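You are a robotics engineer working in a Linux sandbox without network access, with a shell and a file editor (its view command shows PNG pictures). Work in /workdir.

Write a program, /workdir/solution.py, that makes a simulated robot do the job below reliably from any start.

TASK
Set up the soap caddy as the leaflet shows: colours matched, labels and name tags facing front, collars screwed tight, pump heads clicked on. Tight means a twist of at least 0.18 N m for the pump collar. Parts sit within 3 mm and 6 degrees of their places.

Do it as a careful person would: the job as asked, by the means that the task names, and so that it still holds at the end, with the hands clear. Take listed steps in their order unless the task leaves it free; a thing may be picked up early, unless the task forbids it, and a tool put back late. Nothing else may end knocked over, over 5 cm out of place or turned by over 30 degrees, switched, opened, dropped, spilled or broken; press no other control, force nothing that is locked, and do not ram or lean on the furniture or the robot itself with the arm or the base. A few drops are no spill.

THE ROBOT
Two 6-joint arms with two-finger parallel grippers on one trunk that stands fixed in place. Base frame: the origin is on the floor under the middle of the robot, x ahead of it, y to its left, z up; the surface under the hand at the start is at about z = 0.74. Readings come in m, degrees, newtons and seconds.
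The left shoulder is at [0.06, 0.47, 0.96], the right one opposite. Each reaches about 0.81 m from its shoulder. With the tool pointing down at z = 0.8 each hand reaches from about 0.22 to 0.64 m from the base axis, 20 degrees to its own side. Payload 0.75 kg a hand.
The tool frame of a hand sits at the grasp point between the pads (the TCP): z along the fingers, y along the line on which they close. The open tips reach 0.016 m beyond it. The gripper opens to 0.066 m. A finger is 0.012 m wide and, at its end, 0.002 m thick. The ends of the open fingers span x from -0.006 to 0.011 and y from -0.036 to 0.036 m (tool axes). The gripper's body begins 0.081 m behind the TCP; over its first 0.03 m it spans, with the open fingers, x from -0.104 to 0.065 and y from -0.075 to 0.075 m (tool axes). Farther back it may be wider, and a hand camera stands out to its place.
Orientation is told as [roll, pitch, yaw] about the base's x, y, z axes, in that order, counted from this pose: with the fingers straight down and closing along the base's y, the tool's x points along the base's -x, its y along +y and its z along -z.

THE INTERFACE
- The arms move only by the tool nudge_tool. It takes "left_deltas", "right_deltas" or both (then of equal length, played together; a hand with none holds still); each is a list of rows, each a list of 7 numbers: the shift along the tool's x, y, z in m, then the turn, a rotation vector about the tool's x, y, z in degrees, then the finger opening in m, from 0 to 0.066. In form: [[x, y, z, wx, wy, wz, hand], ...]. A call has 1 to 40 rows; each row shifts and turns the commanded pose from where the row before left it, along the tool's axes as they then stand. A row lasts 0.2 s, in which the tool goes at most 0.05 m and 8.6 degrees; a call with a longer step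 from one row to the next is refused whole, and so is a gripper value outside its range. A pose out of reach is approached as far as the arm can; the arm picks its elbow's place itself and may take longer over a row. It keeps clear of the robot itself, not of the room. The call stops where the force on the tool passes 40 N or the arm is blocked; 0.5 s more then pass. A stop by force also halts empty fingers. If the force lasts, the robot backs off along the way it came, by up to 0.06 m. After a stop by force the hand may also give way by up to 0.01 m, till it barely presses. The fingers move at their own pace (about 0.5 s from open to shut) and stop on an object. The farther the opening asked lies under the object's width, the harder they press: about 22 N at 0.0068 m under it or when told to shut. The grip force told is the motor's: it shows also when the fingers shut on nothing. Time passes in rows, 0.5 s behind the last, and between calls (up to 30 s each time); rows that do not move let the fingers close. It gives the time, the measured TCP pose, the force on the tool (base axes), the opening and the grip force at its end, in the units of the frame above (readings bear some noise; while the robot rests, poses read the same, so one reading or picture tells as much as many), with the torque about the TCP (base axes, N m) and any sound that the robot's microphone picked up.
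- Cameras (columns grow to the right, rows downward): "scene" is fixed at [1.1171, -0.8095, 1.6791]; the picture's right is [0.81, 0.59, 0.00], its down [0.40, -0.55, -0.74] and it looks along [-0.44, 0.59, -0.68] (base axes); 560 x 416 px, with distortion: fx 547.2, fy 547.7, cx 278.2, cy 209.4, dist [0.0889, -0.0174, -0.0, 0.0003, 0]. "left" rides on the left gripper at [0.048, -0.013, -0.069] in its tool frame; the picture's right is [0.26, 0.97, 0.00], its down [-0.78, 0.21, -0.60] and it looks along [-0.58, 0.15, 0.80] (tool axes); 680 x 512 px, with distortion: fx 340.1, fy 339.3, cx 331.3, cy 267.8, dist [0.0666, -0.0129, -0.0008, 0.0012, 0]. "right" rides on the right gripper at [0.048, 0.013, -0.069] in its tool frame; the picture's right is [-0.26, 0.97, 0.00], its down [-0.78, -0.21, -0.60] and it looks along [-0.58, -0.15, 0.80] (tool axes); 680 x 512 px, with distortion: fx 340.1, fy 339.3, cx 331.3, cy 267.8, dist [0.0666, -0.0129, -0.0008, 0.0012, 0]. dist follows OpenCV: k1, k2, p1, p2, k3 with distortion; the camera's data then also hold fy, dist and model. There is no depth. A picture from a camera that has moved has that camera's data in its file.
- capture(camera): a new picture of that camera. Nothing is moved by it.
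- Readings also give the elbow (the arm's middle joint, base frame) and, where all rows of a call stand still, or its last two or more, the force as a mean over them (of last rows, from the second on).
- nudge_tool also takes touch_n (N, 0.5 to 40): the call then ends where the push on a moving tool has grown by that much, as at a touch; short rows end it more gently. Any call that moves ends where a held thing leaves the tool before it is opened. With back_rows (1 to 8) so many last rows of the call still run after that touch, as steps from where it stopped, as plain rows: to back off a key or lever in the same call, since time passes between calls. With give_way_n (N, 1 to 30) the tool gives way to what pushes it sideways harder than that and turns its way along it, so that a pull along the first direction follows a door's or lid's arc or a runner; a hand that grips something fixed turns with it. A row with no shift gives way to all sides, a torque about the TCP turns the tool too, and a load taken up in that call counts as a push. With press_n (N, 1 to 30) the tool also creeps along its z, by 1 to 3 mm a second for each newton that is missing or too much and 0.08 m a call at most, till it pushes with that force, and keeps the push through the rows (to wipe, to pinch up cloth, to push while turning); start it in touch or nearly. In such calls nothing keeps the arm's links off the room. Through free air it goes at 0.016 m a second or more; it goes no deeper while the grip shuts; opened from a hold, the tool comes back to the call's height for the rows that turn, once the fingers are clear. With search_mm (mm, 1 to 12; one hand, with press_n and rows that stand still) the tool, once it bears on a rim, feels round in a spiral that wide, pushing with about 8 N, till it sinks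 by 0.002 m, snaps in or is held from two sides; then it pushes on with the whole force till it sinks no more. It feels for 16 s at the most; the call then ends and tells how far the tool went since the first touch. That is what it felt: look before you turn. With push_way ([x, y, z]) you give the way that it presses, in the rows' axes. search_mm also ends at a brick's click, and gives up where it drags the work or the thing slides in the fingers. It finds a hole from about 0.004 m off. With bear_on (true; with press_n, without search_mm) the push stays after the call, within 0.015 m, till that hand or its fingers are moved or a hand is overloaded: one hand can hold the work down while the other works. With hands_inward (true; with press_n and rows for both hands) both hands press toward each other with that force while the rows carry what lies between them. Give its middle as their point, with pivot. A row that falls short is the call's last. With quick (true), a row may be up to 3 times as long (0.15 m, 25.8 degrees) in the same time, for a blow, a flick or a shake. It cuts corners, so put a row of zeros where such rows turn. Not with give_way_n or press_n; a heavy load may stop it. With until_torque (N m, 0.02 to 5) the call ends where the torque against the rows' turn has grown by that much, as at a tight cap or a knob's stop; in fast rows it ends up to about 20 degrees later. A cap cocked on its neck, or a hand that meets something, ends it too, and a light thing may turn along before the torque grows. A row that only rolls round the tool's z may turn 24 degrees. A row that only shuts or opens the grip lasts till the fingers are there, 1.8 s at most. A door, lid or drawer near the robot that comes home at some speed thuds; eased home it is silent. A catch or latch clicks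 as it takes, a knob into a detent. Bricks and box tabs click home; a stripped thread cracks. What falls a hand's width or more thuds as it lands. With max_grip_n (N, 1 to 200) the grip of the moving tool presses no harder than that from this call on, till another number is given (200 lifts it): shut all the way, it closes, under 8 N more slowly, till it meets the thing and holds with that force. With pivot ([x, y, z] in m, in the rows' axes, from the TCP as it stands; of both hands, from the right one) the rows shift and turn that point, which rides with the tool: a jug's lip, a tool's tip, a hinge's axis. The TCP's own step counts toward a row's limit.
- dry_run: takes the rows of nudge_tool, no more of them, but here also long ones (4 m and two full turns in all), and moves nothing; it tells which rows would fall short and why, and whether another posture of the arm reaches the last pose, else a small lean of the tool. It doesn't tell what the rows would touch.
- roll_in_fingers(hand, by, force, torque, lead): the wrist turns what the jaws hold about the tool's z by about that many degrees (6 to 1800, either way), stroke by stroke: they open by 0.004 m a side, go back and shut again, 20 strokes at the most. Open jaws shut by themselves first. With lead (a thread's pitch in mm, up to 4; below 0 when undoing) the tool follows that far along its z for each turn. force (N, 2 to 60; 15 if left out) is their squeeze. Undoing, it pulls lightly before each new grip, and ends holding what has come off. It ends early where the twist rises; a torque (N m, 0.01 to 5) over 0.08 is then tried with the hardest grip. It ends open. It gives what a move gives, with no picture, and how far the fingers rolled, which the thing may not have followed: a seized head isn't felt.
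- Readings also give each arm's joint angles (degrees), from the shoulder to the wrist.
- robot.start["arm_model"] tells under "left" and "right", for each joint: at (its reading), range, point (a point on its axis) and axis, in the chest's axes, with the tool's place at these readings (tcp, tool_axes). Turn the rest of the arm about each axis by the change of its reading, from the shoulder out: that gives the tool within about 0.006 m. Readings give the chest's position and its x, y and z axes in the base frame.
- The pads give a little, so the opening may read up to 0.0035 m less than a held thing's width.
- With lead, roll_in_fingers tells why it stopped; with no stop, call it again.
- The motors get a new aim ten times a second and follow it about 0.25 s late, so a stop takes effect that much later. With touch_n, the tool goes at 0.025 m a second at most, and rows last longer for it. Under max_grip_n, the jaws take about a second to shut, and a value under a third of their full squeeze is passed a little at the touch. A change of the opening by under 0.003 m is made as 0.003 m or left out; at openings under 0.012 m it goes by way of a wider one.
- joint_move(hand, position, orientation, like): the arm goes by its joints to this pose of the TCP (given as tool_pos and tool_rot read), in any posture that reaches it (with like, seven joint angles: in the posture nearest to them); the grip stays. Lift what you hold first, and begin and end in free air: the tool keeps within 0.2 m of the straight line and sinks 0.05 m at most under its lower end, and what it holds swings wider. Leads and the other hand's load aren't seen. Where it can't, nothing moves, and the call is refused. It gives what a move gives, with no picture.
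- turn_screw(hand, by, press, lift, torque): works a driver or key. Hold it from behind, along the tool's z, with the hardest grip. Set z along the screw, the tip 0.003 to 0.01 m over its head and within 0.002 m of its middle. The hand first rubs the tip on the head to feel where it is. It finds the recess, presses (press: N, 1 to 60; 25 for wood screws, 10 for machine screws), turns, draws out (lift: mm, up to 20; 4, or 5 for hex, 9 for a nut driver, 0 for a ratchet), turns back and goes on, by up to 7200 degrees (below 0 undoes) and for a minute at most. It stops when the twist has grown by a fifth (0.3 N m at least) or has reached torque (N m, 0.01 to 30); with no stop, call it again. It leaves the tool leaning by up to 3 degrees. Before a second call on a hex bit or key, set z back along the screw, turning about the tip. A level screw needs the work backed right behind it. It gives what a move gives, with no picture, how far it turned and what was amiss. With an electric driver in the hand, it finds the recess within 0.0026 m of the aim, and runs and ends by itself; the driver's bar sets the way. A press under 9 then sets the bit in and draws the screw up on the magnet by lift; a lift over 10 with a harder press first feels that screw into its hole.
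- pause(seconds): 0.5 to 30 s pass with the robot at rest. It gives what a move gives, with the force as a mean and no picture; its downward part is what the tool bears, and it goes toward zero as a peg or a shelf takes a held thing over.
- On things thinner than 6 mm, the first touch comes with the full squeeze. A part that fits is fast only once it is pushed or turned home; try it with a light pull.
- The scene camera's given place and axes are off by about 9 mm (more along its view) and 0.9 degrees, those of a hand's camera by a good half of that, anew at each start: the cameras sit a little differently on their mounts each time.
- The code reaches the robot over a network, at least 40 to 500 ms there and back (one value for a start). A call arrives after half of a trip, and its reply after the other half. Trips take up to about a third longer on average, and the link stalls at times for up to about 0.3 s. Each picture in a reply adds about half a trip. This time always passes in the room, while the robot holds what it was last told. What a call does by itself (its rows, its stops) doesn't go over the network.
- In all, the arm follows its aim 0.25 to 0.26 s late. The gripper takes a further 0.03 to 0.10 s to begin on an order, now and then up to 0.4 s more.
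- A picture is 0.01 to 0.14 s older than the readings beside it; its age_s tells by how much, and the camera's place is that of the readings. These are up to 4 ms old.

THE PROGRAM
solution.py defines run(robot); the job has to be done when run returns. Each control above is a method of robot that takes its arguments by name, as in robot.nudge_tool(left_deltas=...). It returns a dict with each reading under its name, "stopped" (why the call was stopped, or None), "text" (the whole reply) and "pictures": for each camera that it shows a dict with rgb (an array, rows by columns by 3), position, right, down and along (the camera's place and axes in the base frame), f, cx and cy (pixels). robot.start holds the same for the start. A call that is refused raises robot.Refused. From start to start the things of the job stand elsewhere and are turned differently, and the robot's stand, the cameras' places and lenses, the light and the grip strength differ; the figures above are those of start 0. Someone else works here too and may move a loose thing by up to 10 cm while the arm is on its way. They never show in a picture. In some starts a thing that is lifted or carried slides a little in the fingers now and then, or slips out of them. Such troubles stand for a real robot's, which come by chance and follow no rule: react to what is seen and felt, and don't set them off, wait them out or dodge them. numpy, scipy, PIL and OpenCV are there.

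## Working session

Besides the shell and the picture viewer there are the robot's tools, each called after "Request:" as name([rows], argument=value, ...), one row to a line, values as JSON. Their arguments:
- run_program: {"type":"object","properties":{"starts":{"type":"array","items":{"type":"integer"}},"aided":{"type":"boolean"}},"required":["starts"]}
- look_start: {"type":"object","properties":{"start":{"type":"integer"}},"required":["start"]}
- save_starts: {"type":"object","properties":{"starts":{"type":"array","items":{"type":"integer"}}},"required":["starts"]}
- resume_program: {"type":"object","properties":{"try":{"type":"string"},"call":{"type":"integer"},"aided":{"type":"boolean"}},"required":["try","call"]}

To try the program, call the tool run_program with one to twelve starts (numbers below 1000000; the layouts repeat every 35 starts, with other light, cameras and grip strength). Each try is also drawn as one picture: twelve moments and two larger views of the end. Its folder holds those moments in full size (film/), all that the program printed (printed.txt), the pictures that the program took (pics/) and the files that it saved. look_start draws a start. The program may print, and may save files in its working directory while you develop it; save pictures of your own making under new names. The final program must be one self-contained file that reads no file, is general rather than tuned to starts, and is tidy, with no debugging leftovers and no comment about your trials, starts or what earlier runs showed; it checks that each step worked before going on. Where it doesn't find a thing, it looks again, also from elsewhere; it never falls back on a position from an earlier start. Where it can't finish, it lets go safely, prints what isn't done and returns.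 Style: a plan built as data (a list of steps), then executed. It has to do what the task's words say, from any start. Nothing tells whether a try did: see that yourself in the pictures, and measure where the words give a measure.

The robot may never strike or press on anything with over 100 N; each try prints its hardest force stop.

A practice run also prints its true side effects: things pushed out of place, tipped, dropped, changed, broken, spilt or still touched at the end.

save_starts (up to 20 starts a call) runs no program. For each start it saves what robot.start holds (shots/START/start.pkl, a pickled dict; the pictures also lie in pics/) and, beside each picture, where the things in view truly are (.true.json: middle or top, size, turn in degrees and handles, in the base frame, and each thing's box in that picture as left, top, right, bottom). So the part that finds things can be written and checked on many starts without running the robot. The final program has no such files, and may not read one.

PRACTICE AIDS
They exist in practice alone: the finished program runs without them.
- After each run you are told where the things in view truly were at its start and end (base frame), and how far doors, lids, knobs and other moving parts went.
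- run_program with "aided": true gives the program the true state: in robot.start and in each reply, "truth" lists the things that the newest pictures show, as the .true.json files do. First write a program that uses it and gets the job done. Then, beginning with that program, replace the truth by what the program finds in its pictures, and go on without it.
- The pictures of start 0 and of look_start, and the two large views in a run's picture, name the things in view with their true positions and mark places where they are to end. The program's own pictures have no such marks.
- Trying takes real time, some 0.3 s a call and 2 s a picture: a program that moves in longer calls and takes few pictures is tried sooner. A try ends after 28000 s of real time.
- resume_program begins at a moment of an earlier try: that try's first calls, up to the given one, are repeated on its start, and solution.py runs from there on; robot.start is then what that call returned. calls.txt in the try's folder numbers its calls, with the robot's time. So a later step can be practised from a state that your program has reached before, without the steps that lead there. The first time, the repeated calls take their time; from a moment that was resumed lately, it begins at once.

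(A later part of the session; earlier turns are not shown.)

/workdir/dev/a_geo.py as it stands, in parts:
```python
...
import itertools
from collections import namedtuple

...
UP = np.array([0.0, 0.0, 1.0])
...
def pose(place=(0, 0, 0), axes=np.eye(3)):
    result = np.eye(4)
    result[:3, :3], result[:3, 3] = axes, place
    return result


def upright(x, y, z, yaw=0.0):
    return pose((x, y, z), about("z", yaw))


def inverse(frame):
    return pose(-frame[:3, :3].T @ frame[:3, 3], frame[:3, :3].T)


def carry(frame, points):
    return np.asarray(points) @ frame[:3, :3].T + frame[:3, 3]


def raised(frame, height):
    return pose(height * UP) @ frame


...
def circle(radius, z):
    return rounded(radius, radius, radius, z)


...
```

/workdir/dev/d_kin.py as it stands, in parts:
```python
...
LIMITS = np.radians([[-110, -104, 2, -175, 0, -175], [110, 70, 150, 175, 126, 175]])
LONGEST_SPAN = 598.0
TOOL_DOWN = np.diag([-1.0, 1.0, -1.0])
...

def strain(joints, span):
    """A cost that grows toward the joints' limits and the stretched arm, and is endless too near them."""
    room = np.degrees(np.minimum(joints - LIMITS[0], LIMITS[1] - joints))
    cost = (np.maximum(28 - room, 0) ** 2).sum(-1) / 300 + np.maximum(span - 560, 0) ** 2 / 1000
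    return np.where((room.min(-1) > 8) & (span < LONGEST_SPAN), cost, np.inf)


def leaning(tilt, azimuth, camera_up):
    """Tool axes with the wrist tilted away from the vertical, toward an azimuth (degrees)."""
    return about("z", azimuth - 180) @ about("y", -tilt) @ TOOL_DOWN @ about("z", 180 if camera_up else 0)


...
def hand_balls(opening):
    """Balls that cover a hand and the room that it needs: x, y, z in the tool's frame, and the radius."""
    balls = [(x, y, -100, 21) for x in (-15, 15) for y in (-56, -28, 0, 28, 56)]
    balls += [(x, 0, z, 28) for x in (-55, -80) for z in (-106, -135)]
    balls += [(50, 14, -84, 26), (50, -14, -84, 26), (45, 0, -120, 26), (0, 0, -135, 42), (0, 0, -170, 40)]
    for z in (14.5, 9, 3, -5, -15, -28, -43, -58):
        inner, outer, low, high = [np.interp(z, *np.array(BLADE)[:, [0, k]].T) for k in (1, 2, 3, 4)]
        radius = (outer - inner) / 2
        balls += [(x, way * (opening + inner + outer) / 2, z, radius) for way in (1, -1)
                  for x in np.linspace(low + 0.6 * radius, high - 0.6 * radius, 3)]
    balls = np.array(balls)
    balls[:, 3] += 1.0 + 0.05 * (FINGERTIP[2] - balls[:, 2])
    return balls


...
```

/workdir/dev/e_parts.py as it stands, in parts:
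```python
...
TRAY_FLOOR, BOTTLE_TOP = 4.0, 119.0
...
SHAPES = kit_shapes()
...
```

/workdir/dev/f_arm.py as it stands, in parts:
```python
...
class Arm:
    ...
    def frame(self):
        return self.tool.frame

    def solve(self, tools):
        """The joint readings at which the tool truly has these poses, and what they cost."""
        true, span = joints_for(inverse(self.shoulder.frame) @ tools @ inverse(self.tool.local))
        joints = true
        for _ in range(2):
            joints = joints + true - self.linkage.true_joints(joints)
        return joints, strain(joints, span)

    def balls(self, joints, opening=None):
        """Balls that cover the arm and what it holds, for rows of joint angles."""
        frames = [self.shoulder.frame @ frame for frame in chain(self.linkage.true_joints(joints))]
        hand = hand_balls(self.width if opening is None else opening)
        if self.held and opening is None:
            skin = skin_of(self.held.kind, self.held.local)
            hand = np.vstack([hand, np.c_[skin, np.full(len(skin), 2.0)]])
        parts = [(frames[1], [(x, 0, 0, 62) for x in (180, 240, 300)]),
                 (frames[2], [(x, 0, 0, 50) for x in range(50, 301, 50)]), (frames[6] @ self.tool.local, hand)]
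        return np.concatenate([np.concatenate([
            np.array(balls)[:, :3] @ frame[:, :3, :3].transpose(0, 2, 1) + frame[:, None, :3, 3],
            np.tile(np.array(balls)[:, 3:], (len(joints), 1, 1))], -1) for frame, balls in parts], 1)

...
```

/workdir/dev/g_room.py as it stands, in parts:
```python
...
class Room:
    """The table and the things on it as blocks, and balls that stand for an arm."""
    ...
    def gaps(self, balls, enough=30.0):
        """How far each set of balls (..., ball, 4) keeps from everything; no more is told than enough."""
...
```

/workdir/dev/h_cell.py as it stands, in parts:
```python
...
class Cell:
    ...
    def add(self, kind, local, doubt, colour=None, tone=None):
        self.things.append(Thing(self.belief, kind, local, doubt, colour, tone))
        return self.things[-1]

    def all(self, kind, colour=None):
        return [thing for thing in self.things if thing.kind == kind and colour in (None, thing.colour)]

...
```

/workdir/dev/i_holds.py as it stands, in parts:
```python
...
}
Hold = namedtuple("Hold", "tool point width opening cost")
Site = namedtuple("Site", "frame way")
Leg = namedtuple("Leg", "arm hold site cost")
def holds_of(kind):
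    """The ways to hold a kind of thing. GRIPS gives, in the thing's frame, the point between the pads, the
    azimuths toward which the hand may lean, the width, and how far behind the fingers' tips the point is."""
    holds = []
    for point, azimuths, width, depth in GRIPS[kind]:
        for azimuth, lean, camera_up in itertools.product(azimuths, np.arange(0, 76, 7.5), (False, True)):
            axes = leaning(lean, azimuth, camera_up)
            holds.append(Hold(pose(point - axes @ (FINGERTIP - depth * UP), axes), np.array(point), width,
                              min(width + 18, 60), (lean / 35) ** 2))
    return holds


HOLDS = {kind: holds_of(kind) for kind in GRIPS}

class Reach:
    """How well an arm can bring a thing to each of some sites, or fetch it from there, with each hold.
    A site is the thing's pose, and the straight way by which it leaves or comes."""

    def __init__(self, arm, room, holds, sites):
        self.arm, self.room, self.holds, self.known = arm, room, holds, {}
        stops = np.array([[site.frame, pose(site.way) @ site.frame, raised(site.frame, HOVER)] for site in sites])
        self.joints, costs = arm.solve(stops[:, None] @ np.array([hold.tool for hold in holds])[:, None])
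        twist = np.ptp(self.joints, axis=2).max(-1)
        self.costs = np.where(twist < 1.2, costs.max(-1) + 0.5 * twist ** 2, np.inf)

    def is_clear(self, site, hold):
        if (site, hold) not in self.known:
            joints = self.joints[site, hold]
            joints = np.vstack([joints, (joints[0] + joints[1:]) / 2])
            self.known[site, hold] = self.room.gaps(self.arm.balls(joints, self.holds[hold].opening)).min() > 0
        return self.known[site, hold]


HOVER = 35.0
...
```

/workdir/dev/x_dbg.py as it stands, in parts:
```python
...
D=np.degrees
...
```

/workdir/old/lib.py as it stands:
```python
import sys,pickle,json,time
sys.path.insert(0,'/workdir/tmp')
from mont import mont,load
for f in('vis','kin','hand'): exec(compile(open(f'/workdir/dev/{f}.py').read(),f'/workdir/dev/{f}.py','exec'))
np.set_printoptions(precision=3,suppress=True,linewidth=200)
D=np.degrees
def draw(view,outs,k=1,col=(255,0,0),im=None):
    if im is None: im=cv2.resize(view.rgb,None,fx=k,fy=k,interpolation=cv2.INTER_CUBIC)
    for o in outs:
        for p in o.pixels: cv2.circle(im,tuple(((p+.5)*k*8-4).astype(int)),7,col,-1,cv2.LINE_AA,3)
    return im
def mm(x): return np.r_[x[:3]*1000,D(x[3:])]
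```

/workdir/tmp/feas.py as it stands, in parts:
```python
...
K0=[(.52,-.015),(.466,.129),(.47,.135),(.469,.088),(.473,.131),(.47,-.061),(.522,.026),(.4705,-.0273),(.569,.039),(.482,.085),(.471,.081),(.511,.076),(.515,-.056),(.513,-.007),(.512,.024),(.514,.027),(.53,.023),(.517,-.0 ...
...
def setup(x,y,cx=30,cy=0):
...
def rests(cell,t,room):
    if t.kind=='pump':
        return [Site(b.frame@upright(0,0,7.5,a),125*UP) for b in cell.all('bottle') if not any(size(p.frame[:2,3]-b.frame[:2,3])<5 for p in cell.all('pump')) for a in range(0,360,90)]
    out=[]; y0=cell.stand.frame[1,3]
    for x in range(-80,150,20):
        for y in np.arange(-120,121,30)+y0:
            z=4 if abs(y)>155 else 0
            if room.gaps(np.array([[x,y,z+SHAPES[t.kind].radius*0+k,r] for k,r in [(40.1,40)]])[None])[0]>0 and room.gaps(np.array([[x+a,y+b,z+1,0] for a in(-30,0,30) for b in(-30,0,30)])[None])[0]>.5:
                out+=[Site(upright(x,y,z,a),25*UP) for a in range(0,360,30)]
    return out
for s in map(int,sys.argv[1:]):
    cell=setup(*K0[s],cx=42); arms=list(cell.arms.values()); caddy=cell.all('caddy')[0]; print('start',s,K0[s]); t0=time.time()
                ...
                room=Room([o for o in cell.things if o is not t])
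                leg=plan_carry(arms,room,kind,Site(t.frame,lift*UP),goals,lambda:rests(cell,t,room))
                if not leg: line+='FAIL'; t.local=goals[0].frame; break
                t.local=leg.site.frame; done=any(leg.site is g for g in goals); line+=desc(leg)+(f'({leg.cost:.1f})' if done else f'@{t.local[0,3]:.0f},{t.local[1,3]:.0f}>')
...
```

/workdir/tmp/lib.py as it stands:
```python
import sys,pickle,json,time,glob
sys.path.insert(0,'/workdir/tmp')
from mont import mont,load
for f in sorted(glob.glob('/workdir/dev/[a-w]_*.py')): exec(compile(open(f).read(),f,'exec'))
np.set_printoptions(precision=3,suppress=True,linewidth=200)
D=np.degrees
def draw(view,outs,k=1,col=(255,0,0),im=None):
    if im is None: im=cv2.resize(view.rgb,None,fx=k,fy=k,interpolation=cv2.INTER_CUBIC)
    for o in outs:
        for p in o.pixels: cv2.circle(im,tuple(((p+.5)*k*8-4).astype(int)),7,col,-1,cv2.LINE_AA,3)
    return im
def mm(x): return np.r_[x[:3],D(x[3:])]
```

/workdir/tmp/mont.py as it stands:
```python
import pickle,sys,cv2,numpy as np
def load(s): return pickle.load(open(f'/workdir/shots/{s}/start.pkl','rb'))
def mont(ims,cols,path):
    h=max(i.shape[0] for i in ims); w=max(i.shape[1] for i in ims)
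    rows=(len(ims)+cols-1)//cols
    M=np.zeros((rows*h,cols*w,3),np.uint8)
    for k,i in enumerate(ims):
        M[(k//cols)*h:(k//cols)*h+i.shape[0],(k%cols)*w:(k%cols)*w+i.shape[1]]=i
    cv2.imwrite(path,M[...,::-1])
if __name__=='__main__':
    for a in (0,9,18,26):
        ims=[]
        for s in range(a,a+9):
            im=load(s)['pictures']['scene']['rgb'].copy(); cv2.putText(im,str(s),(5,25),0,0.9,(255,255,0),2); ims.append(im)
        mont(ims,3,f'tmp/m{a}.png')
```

```bash
cd /workdir/tmp; sed -i 's/^for s in map(int,sys.argv\[1:\]):/for s in (map(int,sys.argv[1:]) if __name__=="__main__" else []):/' feas.py; cat > diag.py <<'EOF'
from feas import *
def culprit(cell,arm,t,joints,opening):
    B=arm.balls(joints,opening); best=(Room([]).gaps(B).min(),'table',Room([]))
    for o in cell.things:
        if o is t: continue
        r=Room([o]); g=r.gaps(B).min()
        if g<best[0]-1e-6: best=(g,o.kind,r)
    g=best[2].gaps(B[:,:,None]).min(0); k=g.argmin(); part='up' if k<3 else 'fore' if k<9 else 'rail' if k<19 else 'block' if k<23 else 'cam' if k<26 else 'wrist' if k<28 else 'tip' if k<40 else 'fing'
    return best[0],best[1],part
def table(cell,t,site,sides='LR',kind=None):
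    for arm in cell.arms.values():
        if arm.side[0].upper() not in sides: continue
        H=HOLDS[t.kind]; r=Reach(arm,None,H,[site]); out={}
        for h,hold in enumerate(H):
            if np.isfinite(r.costs[0,h]):
                z=-(site.frame@hold.tool)[:3,2]; g,o,p=culprit(cell,arm,t,r.joints[0,h],hold.opening)
                out.setdefault((int(round(D(np.arctan2(z[1],z[0]))))%360 if z[2]<.9999 else -1,'u' if hold.tool[2,0]>0 else 'd'),[]).append(f"{D(np.arccos(min(z[2],1))):.0f}:"+(f"OK{r.costs[0,h]:.1f}" if g>0 else f"{p}/{o[:4]}{g:.0f}"))
        print(arm.side,t,site.frame[:3,3])
        for k in sorted(out): print('   ',k,' '.join(out[k]))
if __name__=='__main__':
    cell=setup(*K0[31],cx=42)
    for t in cell.all('tag')+cell.all('clip'): table(cell,t,Site(t.frame,30*UP))
    t=cell.all('tag')[0]
    for y in(-72,0,72): table(cell,t,Site(upright(42+35,y,20),35*UP))
    t=cell.all('collar')[0]; table(cell,t,Site(t.frame,30*UP))
EOF
python3 diag.py
```

```text
right orange tag [  55. -375.    4.]
    (-1, 'd') 0:OK1.8 0:OK1.8 0:OK1.4 0:OK1.5 0:OK1.5 0:OK1.4
    (90, 'd') 8:OK2.0
    (180, 'd') 8:cam/bott-11 15:cam/bott-22 23:cam/bott-32 30:cam/bott-43 38:cam/bott-43 45:cam/bott-43 52:cam/bott-44 60:rail/bott-45
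    (180, 'u') 8:block/bott-18 15:block/bott-30 23:block/bott-38 30:block/bott-33 38:block/bott-37 45:wrist/bott-38 52:rail/bott-45 60:rail/bott-42 68:rail/bott-45 75:block/tabl-51
    (270, 'd') 8:OK1.2 15:cam/tabl-9 23:cam/tabl-19 30:cam/tabl-30 38:cam/tabl-42
    (270, 'u') 8:OK1.1 15:block/tabl-1 23:block/tabl-16 30:block/tabl-33 38:block/tabl-50
left orange tag [  55. -375.    4.]
right purple tag [  55. -290.    4.]
    (180, 'd') 8:cam/bott-12 15:cam/bott-22 23:cam/bott-32 30:cam/bott-43 38:cam/bott-43 45:cam/bott-44 52:cam/bott-44 60:rail/bott-45 68:cam/bott-44 75:rail/bott-45
    (180, 'u') 8:block/bott-18 15:block/bott-30 23:block/bott-38 30:block/bott-33 38:block/bott-37 45:wrist/bott-38 52:rail/bott-45 60:wrist/bott-42 68:rail/bott-45 75:block/tabl-51
    (270, 'd') 23:OK1.8 30:rail/bott-4 38:rail/bott-11
    (270, 'u') 23:OK1.7 30:block/tabl-11 38:block/tabl-29
left purple tag [  55. -290.    4.]
right teal tag [  55. -205.    4.]
    (180, 'd') 23:cam/bott-32 30:cam/bott-43 38:cam/bott-43 45:cam/bott-44 52:cam/bott-44 60:rail/bott-45 68:cam/bott-44 75:fore/leaf-52
    (180, 'u') 23:block/bott-38 30:block/bott-33 38:block/bott-37 45:wrist/bott-38 52:rail/bott-45 60:wrist/bott-42 68:rail/bott-45 75:fore/leaf-53
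left teal tag [  55. -205.    4.]
right teal clip [ 130.3 -375.     4. ]
    (180, 'd') 30:rail/tabl-8 38:rail/tabl-13 45:rail/tabl-14 52:wrist/bott-35 60:fore/bott-50 68:wrist/bott-70
    (180, 'u') 23:block/bott-20 30:block/bott-38 38:block/bott-47 45:block/bott-55 52:block/bott-59 60:block/bott-61 68:wrist/bott-75 75:block/tabl-73
left teal clip [ 130.3 -375.     4. ]
right orange clip [ 130.3 -290.     4. ]
    (180, 'd') 38:cam/tag-4 45:wrist/bott-13 52:wrist/bott-35 60:fore/bott-50 68:wrist/bott-70
    (180, 'u') 38:block/bott-48 45:block/bott-55 52:block/bott-59 60:block/bott-61 68:wrist/bott-75
left orange clip [ 130.3 -290.     4. ]
right purple clip [ 130.3 -205.     4. ]
left purple clip [ 130.3 -205.     4. ]
right orange tag [ 77. -72.  20.]
left orange tag [ 77. -72.  20.]
right orange tag [77.  0. 20.]
left orange tag [77.  0. 20.]
right orange tag [77. 72. 20.]
left orange tag [77. 72. 20.]
    (180, 'd') 52:fore/leaf-30 60:fore/leaf-40
    (180, 'u') 52:fore/leaf-32 60:fore/leaf-43
right collar [ 35. 205.   4.]
left collar [ 35. 205.   4.]
    (90, 'd') 15:rail/rack-4 23:rail/rack-4 30:rail/rack-4 38:rail/rack-4 45:rail/rack-4
    (90, 'u') 15:rail/rack-4 23:rail/rack-4 30:rail/rack-4 38:rail/rack-4 45:block/coll-14
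    (105, 'd') 15:rail/rack-12 23:rail/rack-16 30:rail/rack-19 38:rail/rack-22 45:rail/rack-25 52:rail/rack-27 60:rail/rack-29 68:fore/rack-35
    (105, 'u') 8:rail/rack-10 15:rail/rack-14 23:rail/rack-17 30:rail/rack-21 38:rail/rack-23 45:rail/rack-26 52:rail/rack-28 60:block/tray-39 68:block/tabl-54
    (120, 'd') 8:rail/rack-9 15:rail/rack-16 23:rail/rack-23 30:rail/rack-29 38:rail/rack-35 45:rail/rack-40 52:rail/rack-44 60:fore/pump-50 68:fore/rack-67 75:fore/rack-62
    (120, 'u') 8:rail/rack-12 15:rail/rack-20 23:rail/rack-26 30:rail/rack-32 38:rail/rack-38 45:rail/rack-42 52:rail/rack-43 60:fore/pump-52 68:fore/rack-66 75:block/tabl-72
    (135, 'd') 8:rail/rack-5 15:rail/rack-16 23:rail/rack-25 30:rail/rack-34 38:rail/rack-42 45:wrist/pump-45 52:wrist/rack-51 60:wrist/rack-59 68:wrist/rack-66 75:wrist/rack-65
    (135, 'u') 8:block/rack-25 15:block/rack-34 23:block/rack-42 30:block/rack-48 38:block/rack-53 45:block/rack-49 52:wrist/rack-54 60:wrist/rack-62 68:wrist/rack-67 75:block/tabl-72
    (150, 'd') 8:cam/rack-10 15:cam/rack-19 23:cam/rack-31 30:cam/rack-42 38:cam/rack-50 52:wrist/rack-63
    (150, 'u') 30:block/rack-50 38:block/rack-47 52:wrist/rack-62 60:wrist/rack-53 68:block/tabl-54
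    (165, 'd') 8:cam/rack-12 15:cam/rack-23 23:cam/rack-33 30:cam/rack-45 38:cam/rack-48 52:wrist/rack-54
    (165, 'u') 23:block/rack-51 30:block/rack-43 38:wrist/pump-44 45:wrist/rack-54 52:wrist/rack-50 60:rail/rack-43 68:block/tabl-54 75:block/tabl-72
    (180, 'd') 8:cam/rack-11 15:cam/rack-22 23:cam/rack-33 30:cam/rack-45 38:cam/rack-47 45:wrist/rack-49 52:wrist/rack-50 60:cam/rack-40 68:fore/leaf-51 75:fore/tabl-58
    (180, 'u') 8:block/pump-34 15:block/rack-41 23:block/rack-50 30:block/rack-40 38:wrist/pump-44 45:wrist/rack-54 52:wrist/rack-46 60:fore/leaf-41 68:block/tabl-54 75:block/tabl-72
    (195, 'd') 8:cam/rack-12 15:cam/rack-23 23:cam/rack-33 30:cam/rack-41 38:cam/rack-48 45:wrist/rack-49 52:wrist/rack-48 60:rail/rack-43 68:fore/leaf-53 75:fore/leaf-55
    (195, 'u') 8:block/rack-34 15:block/rack-39 23:block/rack-37 30:block/rack-34 38:rail/rack-42 45:wrist/rack-50 52:wrist/rack-47 60:rail/rack-43 68:fore/leaf-54 75:block/tabl-72
    (210, 'd') 15:cam/rack-19 23:cam/rack-28 30:rail/rack-33 38:rail/rack-43 45:rail/rack-38 52:rail/rack-43 60:fore/leaf-45 68:fore/leaf-53
    (210, 'u') 8:block/rack-16 15:block/rack-18 23:rail/rack-28 30:rail/rack-38 38:rail/rack-42 45:rail/rack-37 52:rail/rack-43 60:fore/leaf-48
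    (225, 'd') 23:rail/rack-25 30:rail/rack-34 38:rail/rack-40
    (225, 'u') 15:rail/rack-21 23:rail/rack-30 30:rail/rack-38 38:rail/rack-36
```

```bash
cd /workdir/tmp; cat > v2.py <<'EOF'
from lib import *
from sf import pic
L=pickle.load(open('/workdir/runs/020_start7/looks.pkl','rb'))
import os
ims=[]; last=None
fs=sorted(glob.glob('/workdir/runs/020_start7/pics/*.png')); print([os.path.basename(f) for f in fs][-30:])
for l in L: print(l['n'],l['call'],l['side'],round(l['width'],1),[t[:2] for t in l['things'] if t[4]])
EOF
python3 v2.py | tail -50
```

```text
Traceback (most recent call last):
  File "/workdir/tmp/v2.py", line 3, in <module>
    L=pickle.load(open('/workdir/runs/020_start7/looks.pkl','rb'))
                  ~~~~^^^^^^^^^^^^^^^^^^^^^^^^^^^^^^^^^^^^^^^^^^^
FileNotFoundError: [Errno 2] No such file or directory: '/workdir/runs/020_start7/looks.pkl'
```

```bash
cd /workdir/tmp; ls ../runs/020_start7 ../runs/020_start7/pics | head -120 | tr '\n' ' '; grep -n "obs" ../runs/020_start7/printed.txt | cut -c1-100
```

```text
../runs/020_start7: calls.txt film film.png log.pkl o001.jpg o002.jpg o003.jpg o004.jpg o005.jpg o006.jpg o007.jpg o008.jpg o009.jpg o010.jpg o011.jpg o012.jpg o013.jpg o014.jpg o015.jpg o016.jpg o017.jpg o018.jpg o019.jpg o020.jpg o021.jpg o022.jpg o023.jpg o024.jpg o025.jpg o026.jpg o027.jpg o028.jpg o029.jpg o030.jpg o031.jpg o032.jpg o033.jpg o034.jpg o035.jpg o036.jpg o037.jpg o038.jpg o039.jpg o040.jpg o041.jpg o042.jpg o043.jpg o044.jpg o045.jpg o046.jpg o047.jpg o048.jpg o049.jpg o050.jpg o051.jpg o052.jpg o053.jpg pics printed.txt s1.pkl solution.py  ../runs/020_start7/pics: 030_left.json 030_left.png 034_left.json 034_left.png 037_right.json 037_right.png 040_right.json 040_right.png 042_right.json 042_right.png 048_right.json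 048_right.png 050_right.json 050_right.png 053_right.json 053_right.png 055_right.json 055_right.png 058_right.json 058_right.png 059_left.json 059_left.png 060_right.json 060_right.png 068_right.json 068_right.png 069_left.json 069_left.png 074_right.json 074_right.png 075_left.json 075_left.png 078_right.json 078_right.png 079_left.json 079_left.png 087_right.json 087_right.png 088_left.json 088_left.png 093_right.json 093_right.png 094_left.json 094_left.png 096_right.json 096_right.png 097_left.json 097_left.png 106_right.json 106_right.png 107_left.json 107_left.png 112_right.json 112_right.png 113_left.json 113_left.png 1:   look 1 obs tool [-0.64  0.68  0.19  0.44  0.38  0.27]  0.2s
18:   look 10 obs tool [ 0.12 -0.17  0.14  0.05 -0.08 -0.08] caddy:0.37 tray:0.13 tray:0.45 purple b
28:   look 13 obs tool [-0.07 -0.26 -0.4  -0.   -0.03 -0.03] caddy:0.36 tray:0.09 tray:0.44 purple b
33:   look 15 obs tool [-0.03 -0.17 -0.17  0.02 -0.01 -0.03] caddy:0.40 tray:0.10 tray:0.42 purple b
36:   look 17 obs tool [ 0.04 -0.02  0.18  0.03 -0.04 -0.03] caddy:0.41 tray:0.11 tray:0.38 purple b
42:   look 19 obs tool [-0.01 -0.06  0.03  0.02 -0.03 -0.02] caddy:0.31 tray:0.09 tray:0.28 purple b
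47:   look 21 obs tool [ 0.01 -0.08 -0.06  0.02 -0.01 -0.02] caddy:0.27 tray:0.11 tray:0.22 purple b
50:   look 23 obs tool [ 0.05 -0.07 -0.04  0.02  0.   -0.02] caddy:0.30 tray:0.11 tray:0.21 purple b
56:   look 25 obs tool [ 0.04 -0.04  0.08  0.03 -0.02 -0.02] caddy:0.30 tray:0.08 tray:0.19 purple b
61:   look 27 obs tool [-0.01 -0.02  0.04  0.02 -0.02 -0.01] caddy:0.27 tray:0.08 tray:0.17 purple b
64:   look 29 obs tool [ 0.03 -0.05 -0.05  0.02  0.   -0.01] caddy:0.28 tray:0.09 tray:0.17 purple b
69:   look 31 obs tool [-0.   -0.02  0.01  0.02 -0.01 -0.01] caddy:0.28 tray:0.10 tray:0.22 purple b
74:   look 33 obs tool [-0.01 -0.01  0.02  0.02 -0.01 -0.01] caddy:0.26 tray:0.10 tray:0.22 purple b
77:   look 35 obs tool [ 0.02 -0.03 -0.08  0.01  0.01 -0.01] caddy:0.27 tray:0.11 tray:0.20 purple b
82:   look 37 obs tool [ 0.05 -0.03  0.02  0.02  0.   -0.01] caddy:0.29 tray:0.10 tray:0.20 purple b
87:   look 39 obs tool [-0.01  0.01  0.02  0.01 -0.01 -0.01] caddy:0.27 tray:0.14 tray:0.22 purple b
90:   look 41 obs tool [ 0.04 -0.02 -0.09  0.02  0.02 -0.01] caddy:0.29 tray:0.17 tray:0.23 purple b
96:   look 43 obs tool [ 0.03  0.01  0.01  0.02  0.   -0.01] caddy:0.28 tray:0.17 tray:0.24 purple b
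101:   look 45 obs tool [ 0.    0.01  0.    0.01  0.   -0.01] caddy:0.27 tray:0.17 tray:0.27 purple 
104:   look 47 obs tool [ 0.04 -0.02 -0.07  0.01  0.01 -0.01] caddy:0.30 tray:0.17 tray:0.23 purple 
110:   look 49 obs tool [ 0.02  0.01 -0.    0.01  0.   -0.01] caddy:0.28 tray:0.17 tray:0.23 purple 
115:   look 51 obs tool [ 0.01  0.    0.01  0.01  0.   -0.01] caddy:0.28 tray:0.19 tray:0.23 purple 
118:   look 53 obs tool [ 0.03 -0.   -0.05  0.01  0.01 -0.  ] caddy:0.30 tray:0.21 tray:0.26 purple 
```

```bash
cd /workdir/tmp; python3 - <<'EOF'
from mont import mont
import cv2
ims=[cv2.imread(f'../runs/020_start7/pics/{n}_left.png')[...,::-1].copy() for n in('059','079')]+[cv2.resize(cv2.imread(f'../runs/020_start7/film/'+f)[...,::-1],(680,512)) for f in sorted(__import__('os').listdir('../runs/020_start7/film'))[3:5]]
mont(ims,2,'/workdir/tmp/a.png')
EOF
```

```text
(no output)
```

View /workdir/tmp/a.png

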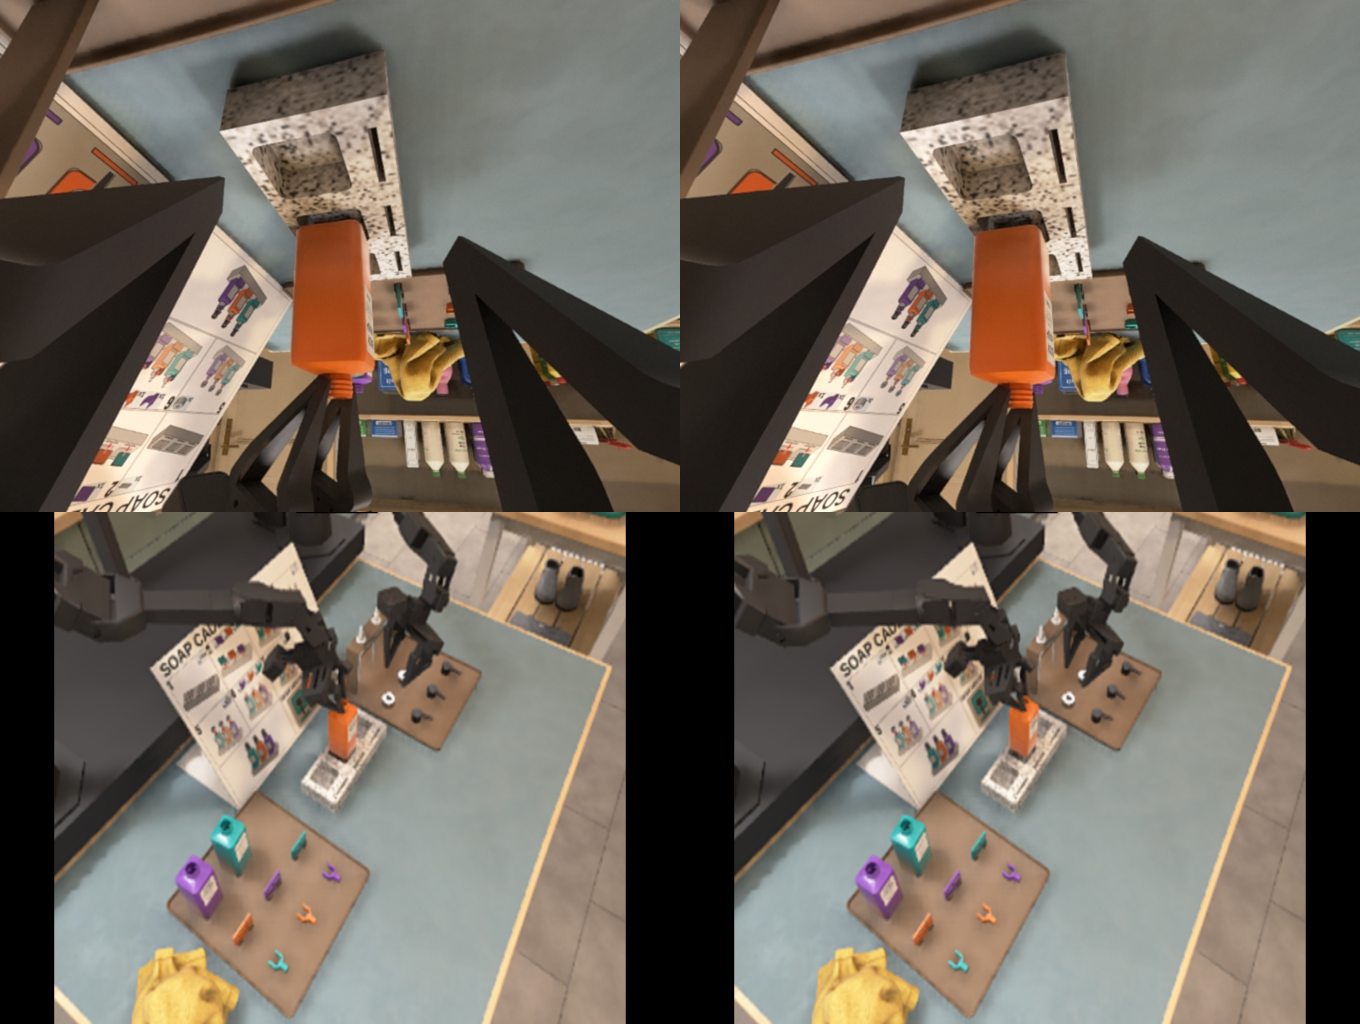

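```bash
cd /workdir; python3 - <<'EOF'
p='dev/d_kin.py'; s=open(p).read()
old=s[s.index("def strain("):s.index("def leaning(")]
s=s.replace(old,'''def strain(joints, span):
    """A cost that grows toward the joints' limits and the stretched arm, and is endless too near them."""
    room = np.degrees(np.minimum(joints - LIMITS[0], LIMITS[1] - joints)) / [8, 2.5, 5, 7, 10, 7]
    cost = (np.maximum(3 - room, 0) ** 2).sum(-1) / 4 + np.maximum(span - 565, 0) ** 2 / 1200
    return np.where((room.min(-1) > 1) & (span < LONGEST_SPAN), cost, np.inf)


''')
s=s.replace("LONGEST_SPAN = 598.0","LONGEST_SPAN = 600.0")
s=s.replace("balls = [(x, y, -100, 21) for x in (-15, 15) for y in (-56, -28, 0, 28, 56)]",
 "balls = [(x, y, -100, 21) for x in (-15, 15) for y in (-28, 0, 28)] + [(0, y, -97, 20) for y in (-55, 55)]")
s=s.replace("balls[:, 3] += 1.0 + 0.05 *","balls[:, 3] += 1.0 + 0.04 *")
open(p,'w').write(s)
p='dev/f_arm.py'; s=open(p).read()
s=s.replace("[(x, 0, 0, 62) for x in (180, 240, 300)]","[(x, 0, 0, 58) for x in (180, 240, 300)]").replace("[(x, 0, 0, 50) for x in range(50, 301, 50)]","[(x, 0, 0, 45) for x in range(60, 301, 40)]")
s=s.replace("if (joints < LIMITS[0] + 0.05).any() or (joints > LIMITS[1] - 0.05).any() or \\\n                    np.abs(joints - last).max() > 0.5:","if (joints < LIMITS[0]).any() or (joints > LIMITS[1]).any() or np.abs(joints - last).max() > 0.5:")
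open(p,'w').write(s)

p='dev/i_holds.py'; s=open(p).read()
s=s[:s.index("class Reach:")]+'''def hold_costs(arm, room, holds, sites, checked=True):
    """What it costs an arm to have a thing at each site with each hold, endless where it can't.
    A site is the thing's pose, and the straight way by which it leaves or comes."""
    stops = np.array([[site.frame, pose(site.way) @ site.frame, raised(site.frame, HOVER)] for site in sites])
    joints, costs = arm.solve(stops[:, None] @ np.array([hold.tool for hold in holds])[:, None])
    twist = np.ptp(joints, axis=2).max(-1)
    costs = np.where(twist < 1.2, costs.max(-1) + 0.5 * twist ** 2, np.inf) + [hold.cost for hold in holds]
    openings = np.array([hold.opening for hold in holds])
    for opening in set(openings) if checked else ():
        pairs = np.argwhere(np.isfinite(costs) & (openings == opening))
        for batch in np.array_split(pairs, len(pairs) // 500 + 1) if len(pairs) else ():
            gaps = room.gaps(arm.balls(joints[tuple(batch.T)][:, :2].reshape(-1, 6), opening), enough=1.0)
            costs[tuple(batch[gaps.reshape(-1, 2).min(1) < 0].T)] = np.inf
    return costs


def cheapest(holds, costs, count):
    order = np.argsort(costs)[:count]
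    order = order[np.isfinite(costs[order])]
    return [holds[k] for k in order], costs[order]


def best_legs(choices, room, sites, checked=True):
    """For each site the cheapest leg, out of choices of an arm, its holds and what they cost elsewhere."""
    legs = [Leg(None, None, site, np.inf) for site in sites]
    for arm, holds, elsewhere in choices:
        if holds:
            for k, costs in enumerate(hold_costs(arm, room, holds, sites, checked) + elsewhere):
                if costs.min() < legs[k].cost:
                    legs[k] = Leg(arm, holds[costs.argmin()], sites[k], costs.min())
    return legs


def plan_carry(arms, room, holds, source, goals, rests):
    """The first leg of the best way from the source to one of the goals, directly or by one of the rests
    where the thing can be put down and taken anew. Its cost is endless if there is no way."""
    fetch = [(arm, holds, hold_costs(arm, room, holds, [source])[0]) for arm in arms]
    direct = best_legs([(arm, *cheapest(holds, costs, 120)) for arm, _, costs in fetch], room, goals)
    best = min(direct, key=lambda leg: leg.cost)
    if best.cost < RELAY_COST + 2:
        return best
    fetch = [(arm, *cheapest(holds, costs, 16)) for arm, _, costs in fetch]
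    bring = [(arm, *cheapest(holds, hold_costs(arm, room, holds, goals[:1])[0], 16)) for arm in arms]
    rests = rests()
    hopes = [sum(leg.cost for leg in legs) + RELAY_COST
             for legs in zip(best_legs(fetch, room, rests, False), best_legs(bring, room, rests, False))] if rests else []
    order = [k for k in np.argsort(hopes) if np.isfinite(hopes[k])]
    while order and hopes[order[0]] < best.cost - 0.3:
        sites, order = [rests[k] for k in order[:60]], order[60:]
        for first, second in zip(best_legs(fetch, room, sites), best_legs(bring, room, sites)):
            if first.cost + second.cost + RELAY_COST < best.cost:
                best = first._replace(cost=first.cost + second.cost + RELAY_COST)
    return best


def free_spots(room, trays, kind, middle):
    """Sites on the table and on the trays, about a line between the arms, where a thing stands free."""
    frames = []
    for x, y in itertools.product(range(-80, 181, 20), middle + np.arange(-200, 201, 20)):
        on_tray = any((np.abs(carry(inverse(tray.frame), (x, y, 0))[:2]) < (150, 135)).all() for tray in trays)
        frames.append(upright(x, y, TRAY_FLOOR * on_tray))
    reach = np.linalg.norm(SHAPES[kind].start[:, :2], axis=1).max()
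    skin = np.vstack([circle(radius, z)[::2] for radius in (reach, reach / 2, 0)
                      for z in np.arange(9, SHAPES[kind].start[:, 2].max() + 25, 14)])
    gaps = room.gaps(np.array([np.c_[carry(frame, skin), np.full(len(skin), 8.5)] for frame in frames]))
    return [Site(frame @ upright(0, 0, 0, yaw), 25 * UP) for frame, gap in zip(frames, gaps) if gap > 0
            for yaw in range(0, 360, 30)]
'''
s=s.replace("(lean / 35) ** 2))","(lean / 45) ** 2))").replace('Hold = namedtuple','HOVER, RELAY_COST = 35.0, 2.0\nHold = namedtuple')
open(p,'w').write(s)

p='tmp/feas.py'; s=open(p).read()
s=s.replace(s[s.index("    out=[]; y0"):s.index("for s in (map")],"    return free_spots(room,cell.all('tray'),t.kind,cell.stand.frame[1,3])\nCX=float(os.environ.get('CX',42)); CY=float(os.environ.get('CY',0))\n").replace("from lib import *","from lib import *\nimport os")
s=s.replace("cx=42)","cx=CX,cy=CY*np.sign(K0[s][1]))").replace("plan_carry(arms,room,kind,","plan_carry(arms,room,HOLDS[kind],").replace("if not leg:","if not leg.arm:")
open(p,'w').write(s)
EOF
cd tmp; (CX=42 python3 feas.py 7 31 30 17 > f1.txt &  CX=-3 python3 feas.py 7 31 30 17 > f2.txt; wait); cat f1.txt f2.txt
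```

```text
start 7 (0.4705, -0.0273)
   tag  o:R0d@-40,-33>R38u(1.6) p:R0d@-60,-53>L30u(0.9) t:R15u(0.5)
   bottle  o:FAIL p:FAIL t:R8u(0.1)
   pump  t:R60u(4.0) o:FAIL p:FAIL
   collar  o:L30u(1.1) p:L23u(0.5) t:L0d@80,227>L45d(2.9)
   clip  o:R30u(1.4) p:FAIL t:R15d(0.3)
   head  o:L30d(1.2) p:L23d(0.6) t:L8u@80,207>L45d(2.4)
2.298214912414551
start 31 (0.572, 0.027)
   tag  o:FAIL t:FAIL p:FAIL
   bottle  o:R0d@-40,-207>R0d@-40,-207>R0d@-40,-207> t:FAIL p:FAIL
   pump  t:FAIL o:FAIL p:FAIL
   collar  o:FAIL t:FAIL p:L23u(2.5)
   clip  o:FAIL t:FAIL p:FAIL
   head  o:L45d(2.0) t:FAIL p:L38d(2.5)
2.5056583881378174
start 30 (0.517, 0.146)
   tag  t:FAIL o:FAIL p:R23d@-60,-86>L23u(0.5)
   bottle  t:R0d@-40,-286>R0d@-40,-286>R0d@-40,-286> o:L30d(1.2) p:FAIL
   pump  t:FAIL o:L15u(0.8) p:L15u(0.4)
   collar  t:L23u(0.6) o:L15u(0.2) p:L0d(0.1)
   clip  t:FAIL o:FAIL p:FAIL
   head  t:L23d(0.6) o:L15d(0.2) p:L8d(0.1)
2.018641471862793
start 17 (0.517, -0.078)
   tag  p:FAIL o:R0d@-60,-2>R38u(1.4) t:R23u(0.9)
   bottle  p:FAIL o:R15d(1.2) t:R8u(0.2)
   pump  t:R52d(3.2) o:FAIL p:FAIL
   collar  p:L30d(2.7) o:FAIL t:L23d@-60,58>R15d(0.2)
   clip  p:FAIL o:R30u(1.2) t:R15d(0.4)
   head  p:L8d@40,258>L38d(1.4) o:L45d(3.0) t:FAIL
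2.1812100410461426
start 7 (0.4705, -0.0273)
   tag  o:R15u(0.8) p:R8u@80,-113>R38u(1.9) t:R8u(0.1)
   bottle  o:R15d(0.3) p:FAIL t:R0d(0.0)
   pump  t:R60u(4.0) o:FAIL p:L15u(0.7)
   collar  o:L23u(0.7) p:L15u(0.2) t:L38d(1.7)
   clip  o:R23u(0.5) p:R45d(2.7) t:R8d(0.1)
   head  o:L23u(0.7) p:L15d(0.2) t:L38d(2.9)
0.8158700466156006
start 31 (0.572, 0.027)
   tag  o:FAIL t:FAIL p:FAIL
   bottle  o:R0d@-40,-207>R0d@-40,-207>R0d@-40,-207> t:FAIL p:FAIL
   pump  t:FAIL o:FAIL p:FAIL
   collar  o:L30d(1.3) t:FAIL p:L15u(0.9)
   clip  o:FAIL t:FAIL p:FAIL
   head  o:L30d(1.3) t:L45d(3.0) p:L23d(0.6)
2.4628992080688477
start 30 (0.517, 0.146)
   tag  t:FAIL o:FAIL p:FAIL
   bottle  t:R0d@-40,-306>R0d@-40,-306>R0d@-40,-306> o:L30d(1.2) p:FAIL
   pump  t:L15u(1.2) o:L8u(0.4) p:L0d(0.2)
   collar  t:L15u(0.2) o:L0d(0.1) p:L0d(0.0)
   clip  t:FAIL o:FAIL p:FAIL
   head  t:L15d(0.3) o:L8d(0.1) p:L0d(0.1)
2.172133207321167
start 17 (0.517, -0.078)
   tag  p:FAIL o:R8u@80,-122>R23u(0.5) t:R8u(0.1)
   bottle  p:FAIL o:R15u(0.2) t:R0d(0.0)
   pump  t:R52d(3.2) o:FAIL p:FAIL
   collar  p:L23d(1.2) o:L38d(2.4) t:FAIL
   clip  p:R38u(2.0) o:R23d(0.5) t:R8d(0.1)
   head  p:L8d@40,258>L30d(0.9) o:L45d(2.0) t:FAIL
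1.832627773284912
```

```bash
cd /workdir; python3 - <<'EOF'
p='dev/i_holds.py'; s=open(p).read()
s=s.replace(s[s.index("def cheapest("):s.index("def best_legs")],'''def usable(holds, costs, most):
    """The holds that can be used and their costs; of those that differ in azimuth alone, the cheapest few."""
    counts, picks = Counter(), []
    for k in np.argsort(costs)[:np.isfinite(costs).sum()]:
        sort = (holds[k].width, *holds[k].tool[2, :3].round(2))
        counts[sort] += 1
        picks += [k] * (counts[sort] <= most)
    return [holds[k] for k in picks], costs[picks]


''')
s=s.replace("cheapest(holds, costs, 120)","usable(holds, costs, 24)").replace("cheapest(holds, costs, 16)","usable(holds, costs, 2)").replace("cheapest(holds, hold_costs(arm, room, holds, goals[:1])[0], 16)","usable(holds, hold_costs(arm, room, holds, goals[:1])[0], 2)")
s=s.replace("(lean / 45) ** 2))","(lean / 60) ** 2))")
open(p,'w').write(s)
EOF
sed -i 's/^from collections import namedtuple/from collections import Counter, namedtuple/' dev/a_geo.py
cd tmp; (CX=42 python3 feas.py 7 31 30 17 > f1.txt &  CX=-3 python3 feas.py 7 31 30 17 > f2.txt; wait); cat f1.txt f2.txt
```

```text
start 7 (0.4705, -0.0273)
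   tag  o:R0d@-40,-33>R38u(1.0) p:R0d@-60,-53>L30u(0.5) t:R23u(0.3)
   bottle  o:R23d(0.3) p:R38d(0.8) t:R8u(0.1)
   pump  t:L53d(1.9) o:L38d(1.1) p:L30u(0.6)
   collar  o:L30u(0.7) p:L23u(0.3) t:L0d@60,207>L45d(2.0)
   clip  o:R30u(1.0) p:FAIL t:R15d(0.2)
   head  o:L30d(0.8) p:L23d(0.4) t:L8u@80,207>L45d(1.6)
2.5178334712982178
start 31 (0.572, 0.027)
   tag  o:FAIL t:FAIL p:FAIL
   bottle  o:R52u(1.9) t:R38d(0.9) p:FAIL
   pump  t:L52u@32,0>R52d(2.5) o:L52u(1.7) p:L38d(0.9)
   collar  o:FAIL t:FAIL p:L23u(2.3)
   clip  o:FAIL t:FAIL p:FAIL
   head  o:L45d(1.1) t:FAIL p:L38d(1.9)
1.7942240238189697
start 30 (0.517, 0.146)
   tag  t:FAIL o:FAIL p:R23d@-60,-86>L23u(0.3)
   bottle  t:R45d(2.0) o:L30d(0.8) p:R8d@-40,-226>L38d(0.9)
   pump  t:L30d(0.7) o:L23u(0.4) p:L15u(0.3)
   collar  t:L23u(0.3) o:L15u(0.1) p:L8u(0.0)
   clip  t:FAIL o:FAIL p:FAIL
   head  t:L23d(0.4) o:L15d(0.1) p:L8d(0.0)
1.637948751449585
start 17 (0.517, -0.078)
   tag  p:FAIL o:R0d@-60,-2>R38u(0.8) t:R30u(0.6)
   bottle  p:R38u(0.8) o:R23u(0.3) t:R15u(0.1)
   pump  t:R52d(2.0) o:L52d(2.4) p:L45u(1.2)
   collar  p:L30d(2.3) o:L23d@-60,58>R15d(1.1) t:FAIL
   clip  p:FAIL o:R30u(0.8) t:R23d(0.3)
   head  p:L8d@40,258>L38d(0.8) o:L45d(2.1) t:FAIL
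2.249185562133789
start 7 (0.4705, -0.0273)
   tag  o:R15u(0.7) p:R15u@80,-113>R45u(1.2) t:R8u(0.0)
   bottle  o:R15u(0.1) p:R30u(0.5) t:R0d(0.0)
   pump  t:L45d(1.4) o:L30d(0.8) p:L23u(0.4)
   collar  o:L23u(0.5) p:L15u(0.1) t:L38d(1.1)
   clip  o:R23u(0.3) p:R45d(1.9) t:R8d(0.0)
   head  o:L30d(0.5) p:L15d(0.1) t:L38d(2.2)
0.6723158359527588
start 31 (0.572, 0.027)
   tag  o:FAIL t:FAIL p:FAIL
   bottle  o:R45u(1.3) t:R30d(0.5) p:FAIL
   pump  t:L52d(1.9) o:L38d(1.1) p:L30u(0.6)
   collar  o:L30d(0.9) t:FAIL p:L23d(0.8)
   clip  o:FAIL t:R23d@0,-207>R45d(1.2) p:FAIL
   head  o:L38d(0.8) t:L45d(2.1) p:L23d(0.4)
1.531498908996582
start 30 (0.517, 0.146)
   tag  t:FAIL o:FAIL p:FAIL
   bottle  t:R45d(1.1) o:L30d(0.8) p:R8d@-40,-226>L38d(0.9)
   pump  t:L23d(0.4) o:L15u(0.3) p:L0d(0.2)
   collar  t:L15u(0.1) o:L8u(0.0) p:L0d(0.0)
   clip  t:FAIL o:FAIL p:FAIL
   head  t:L15d(0.2) o:L8d(0.0) p:L8u(0.0)
1.8079543113708496
start 17 (0.517, -0.078)
   tag  p:FAIL o:R15u@80,-122>R23u(0.3) t:R8u(0.1)
   bottle  p:R30u(0.5) o:R15u(0.1) t:R0d(0.0)
   pump  t:R52d(2.0) o:L45d(1.8) p:L38u(0.9)
   collar  p:L23d(1.0) o:L38d(1.8) t:FAIL
   clip  p:R38u(1.3) o:R23d(0.3) t:R8d(0.1)
   head  p:L8d@40,258>L30d(0.5) o:L45d(1.2) t:FAIL
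1.8117094039916992
```

```bash
cd /workdir/tmp; python3 - <<'EOF'
s=open('feas.py').read()
s=s.replace("if not leg.arm: line+='FAIL';","if not leg.arm: line+='FAIL'+why(cell,room,t,Site(t.frame,lift*UP),goals[0]);")
s=s.replace("CX=float","""def why(cell,room,t,a,b):
    out=''
    for name,site in(('src',a),('dst',b)):
        for arm in cell.arms.values():
            H=HOLDS[t.kind]; c=hold_costs(arm,room,H,[site])[0]; c0=hold_costs(arm,room,H,[site],False)[0]; az={}
            for h,v in zip(H,c):
                if np.isfinite(v):
                    z=-(site.frame@h.tool)[:3,2]; az.setdefault(int(round(D(np.arctan2(z[1],z[0]))))%360 if z[2]<.9999 else -1,set()).add(int(D(np.arccos(min(z[2],1)))+.1))
            if np.isfinite(c0).any(): out+=f"\\n          {name} {arm.side[0]} reach {np.isfinite(c0).sum()} clear {np.isfinite(c).sum()} "+' '.join(f'{k}:{min(v)}-{max(v)}' for k,v in sorted(az.items()))[:150]
    return out+'\\n       '
CX=float""")
open('feas.py','w').write(s)
EOF
CX=-3 python3 feas.py 31 30 17
```

```text
start 31 (0.572, 0.027)
   tag  o:FAIL
          src r reach 44 clear 13 -1:0-0 90:7-15 270:7-15
          dst l reach 4 clear 0 
        t:FAIL
          src r reach 18 clear 0 
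          dst r reach 10 clear 0 
        p:FAIL
          src r reach 34 clear 7 270:7-30
          dst l reach 20 clear 3 90:45-52
       
   bottle  o:R45u(1.3) t:R30d(0.5) p:FAIL
          src r reach 393 clear 328 -1:0-0 4:7-22 19:7-22 34:7-22 49:7-30 64:7-37 79:7-52 94:7-75 109:7-75 124:7-67 139:7-60 154:7-60 169:7-60 184:7-60 199:7-52 214:7-60 229:7-60 244:7-6
          dst r reach 22 clear 0 
          dst l reach 151 clear 71 75:37-75 90:22-45 105:15-45 120:15-45 135:15-45 150:15-45 165:15-45 180:15-45 195:22-45 210:37-37
       
   pump  t:L52d(1.9) o:L38d(1.1) p:L30u(0.6)
   collar  o:L30d(0.9) t:FAIL
          src l reach 198 clear 13 -1:0-0 75:7-22 120:7-7 225:7-7 240:7-7
          dst r reach 102 clear 63 180:30-45 195:30-45 210:22-52 225:22-67 240:22-75 255:30-75 270:37-75
          dst l reach 39 clear 0 
        p:L23d(0.8)
   clip  o:FAIL
          src r reach 14 clear 5 180:30-45
          dst l reach 10 clear 0 
        t:R23d@0,-207>R45d(1.2) p:FAIL
          src r reach 8 clear 1 180:45-45
          dst l reach 16 clear 8 180:22-52
       
   head  o:L38d(0.8) t:L45d(2.1) p:L23d(0.4)
1.637342929840088
start 30 (0.517, 0.146)
   tag  t:FAIL
          src r reach 23 clear 0 
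          dst l reach 35 clear 6 180:22-45
        o:FAIL
          src r reach 54 clear 15 -1:0-0 0:7-7 90:7-15 270:7-15
          dst l reach 48 clear 21 90:15-52 180:7-52
        p:FAIL
          src r reach 40 clear 7 270:7-30
          dst l reach 56 clear 33 -1:0-0 90:7-60 180:7-52
       
   bottle  t:R45d(1.1) o:L30d(0.8) p:R8d@-40,-226>L38d(0.9)
   pump  t:L23d(0.4) o:L15u(0.3) p:L0d(0.2)
   collar  t:L15u(0.1) o:L8u(0.0) p:L0d(0.0)
   clip  t:FAIL
          src r reach 18 clear 4 180:15-22
          dst l reach 18 clear 10 180:15-52
        o:FAIL
          src r reach 14 clear 5 180:30-45
          dst l reach 24 clear 16 -1:0-0 180:7-52
        p:FAIL
          dst l reach 27 clear 18 -1:0-0 0:7-7 180:7-52
       
   head  t:L15d(0.2) o:L8d(0.0) p:L8u(0.0)
1.7765042781829834
start 17 (0.517, -0.078)
   tag  p:FAIL
          src r reach 55 clear 23 -1:0-0 0:7-15 90:7-30 270:7-30
          dst r reach 20 clear 0 
          dst l reach 14 clear 4 90:45-60
        o:R15u@80,-122>R23u(0.3) t:R8u(0.1)
   bottle  p:R30u(0.5) o:R15u(0.1) t:R0d(0.0)
   pump  t:R52d(2.0) o:L45d(1.8) p:L38u(0.9)
   collar  p:L23d(1.0) o:L38d(1.8) t:FAIL
          src l reach 176 clear 12 75:7-45 120:7-7
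          dst r reach 316 clear 256 -1:0-0 0:7-7 15:7-7 60:7-7 75:7-7 90:7-7 105:7-22 120:7-37 135:7-30 150:7-52 165:7-52 180:7-52 195:7-52 210:7-60 225:7-67 240:7-75 255:7-75 270:7-75 2
          dst l reach 18 clear 0 
       
   clip  p:R38u(1.3) o:R23d(0.3) t:R8d(0.1)
   head  p:L8d@40,258>L30d(0.5) o:L45d(1.2) t:FAIL
          src l reach 36 clear 7 150:22-37 165:30-37 180:30-37
          dst r reach 171 clear 128 -1:0-0 0:7-7 15:7-7 135:7-45 150:7-60 165:7-52 180:7-52 195:7-60 210:7-60 225:7-67 315:7-37 330:7-15 345:7-7
          dst l reach 10 clear 0 
       
1.758545160293579
```

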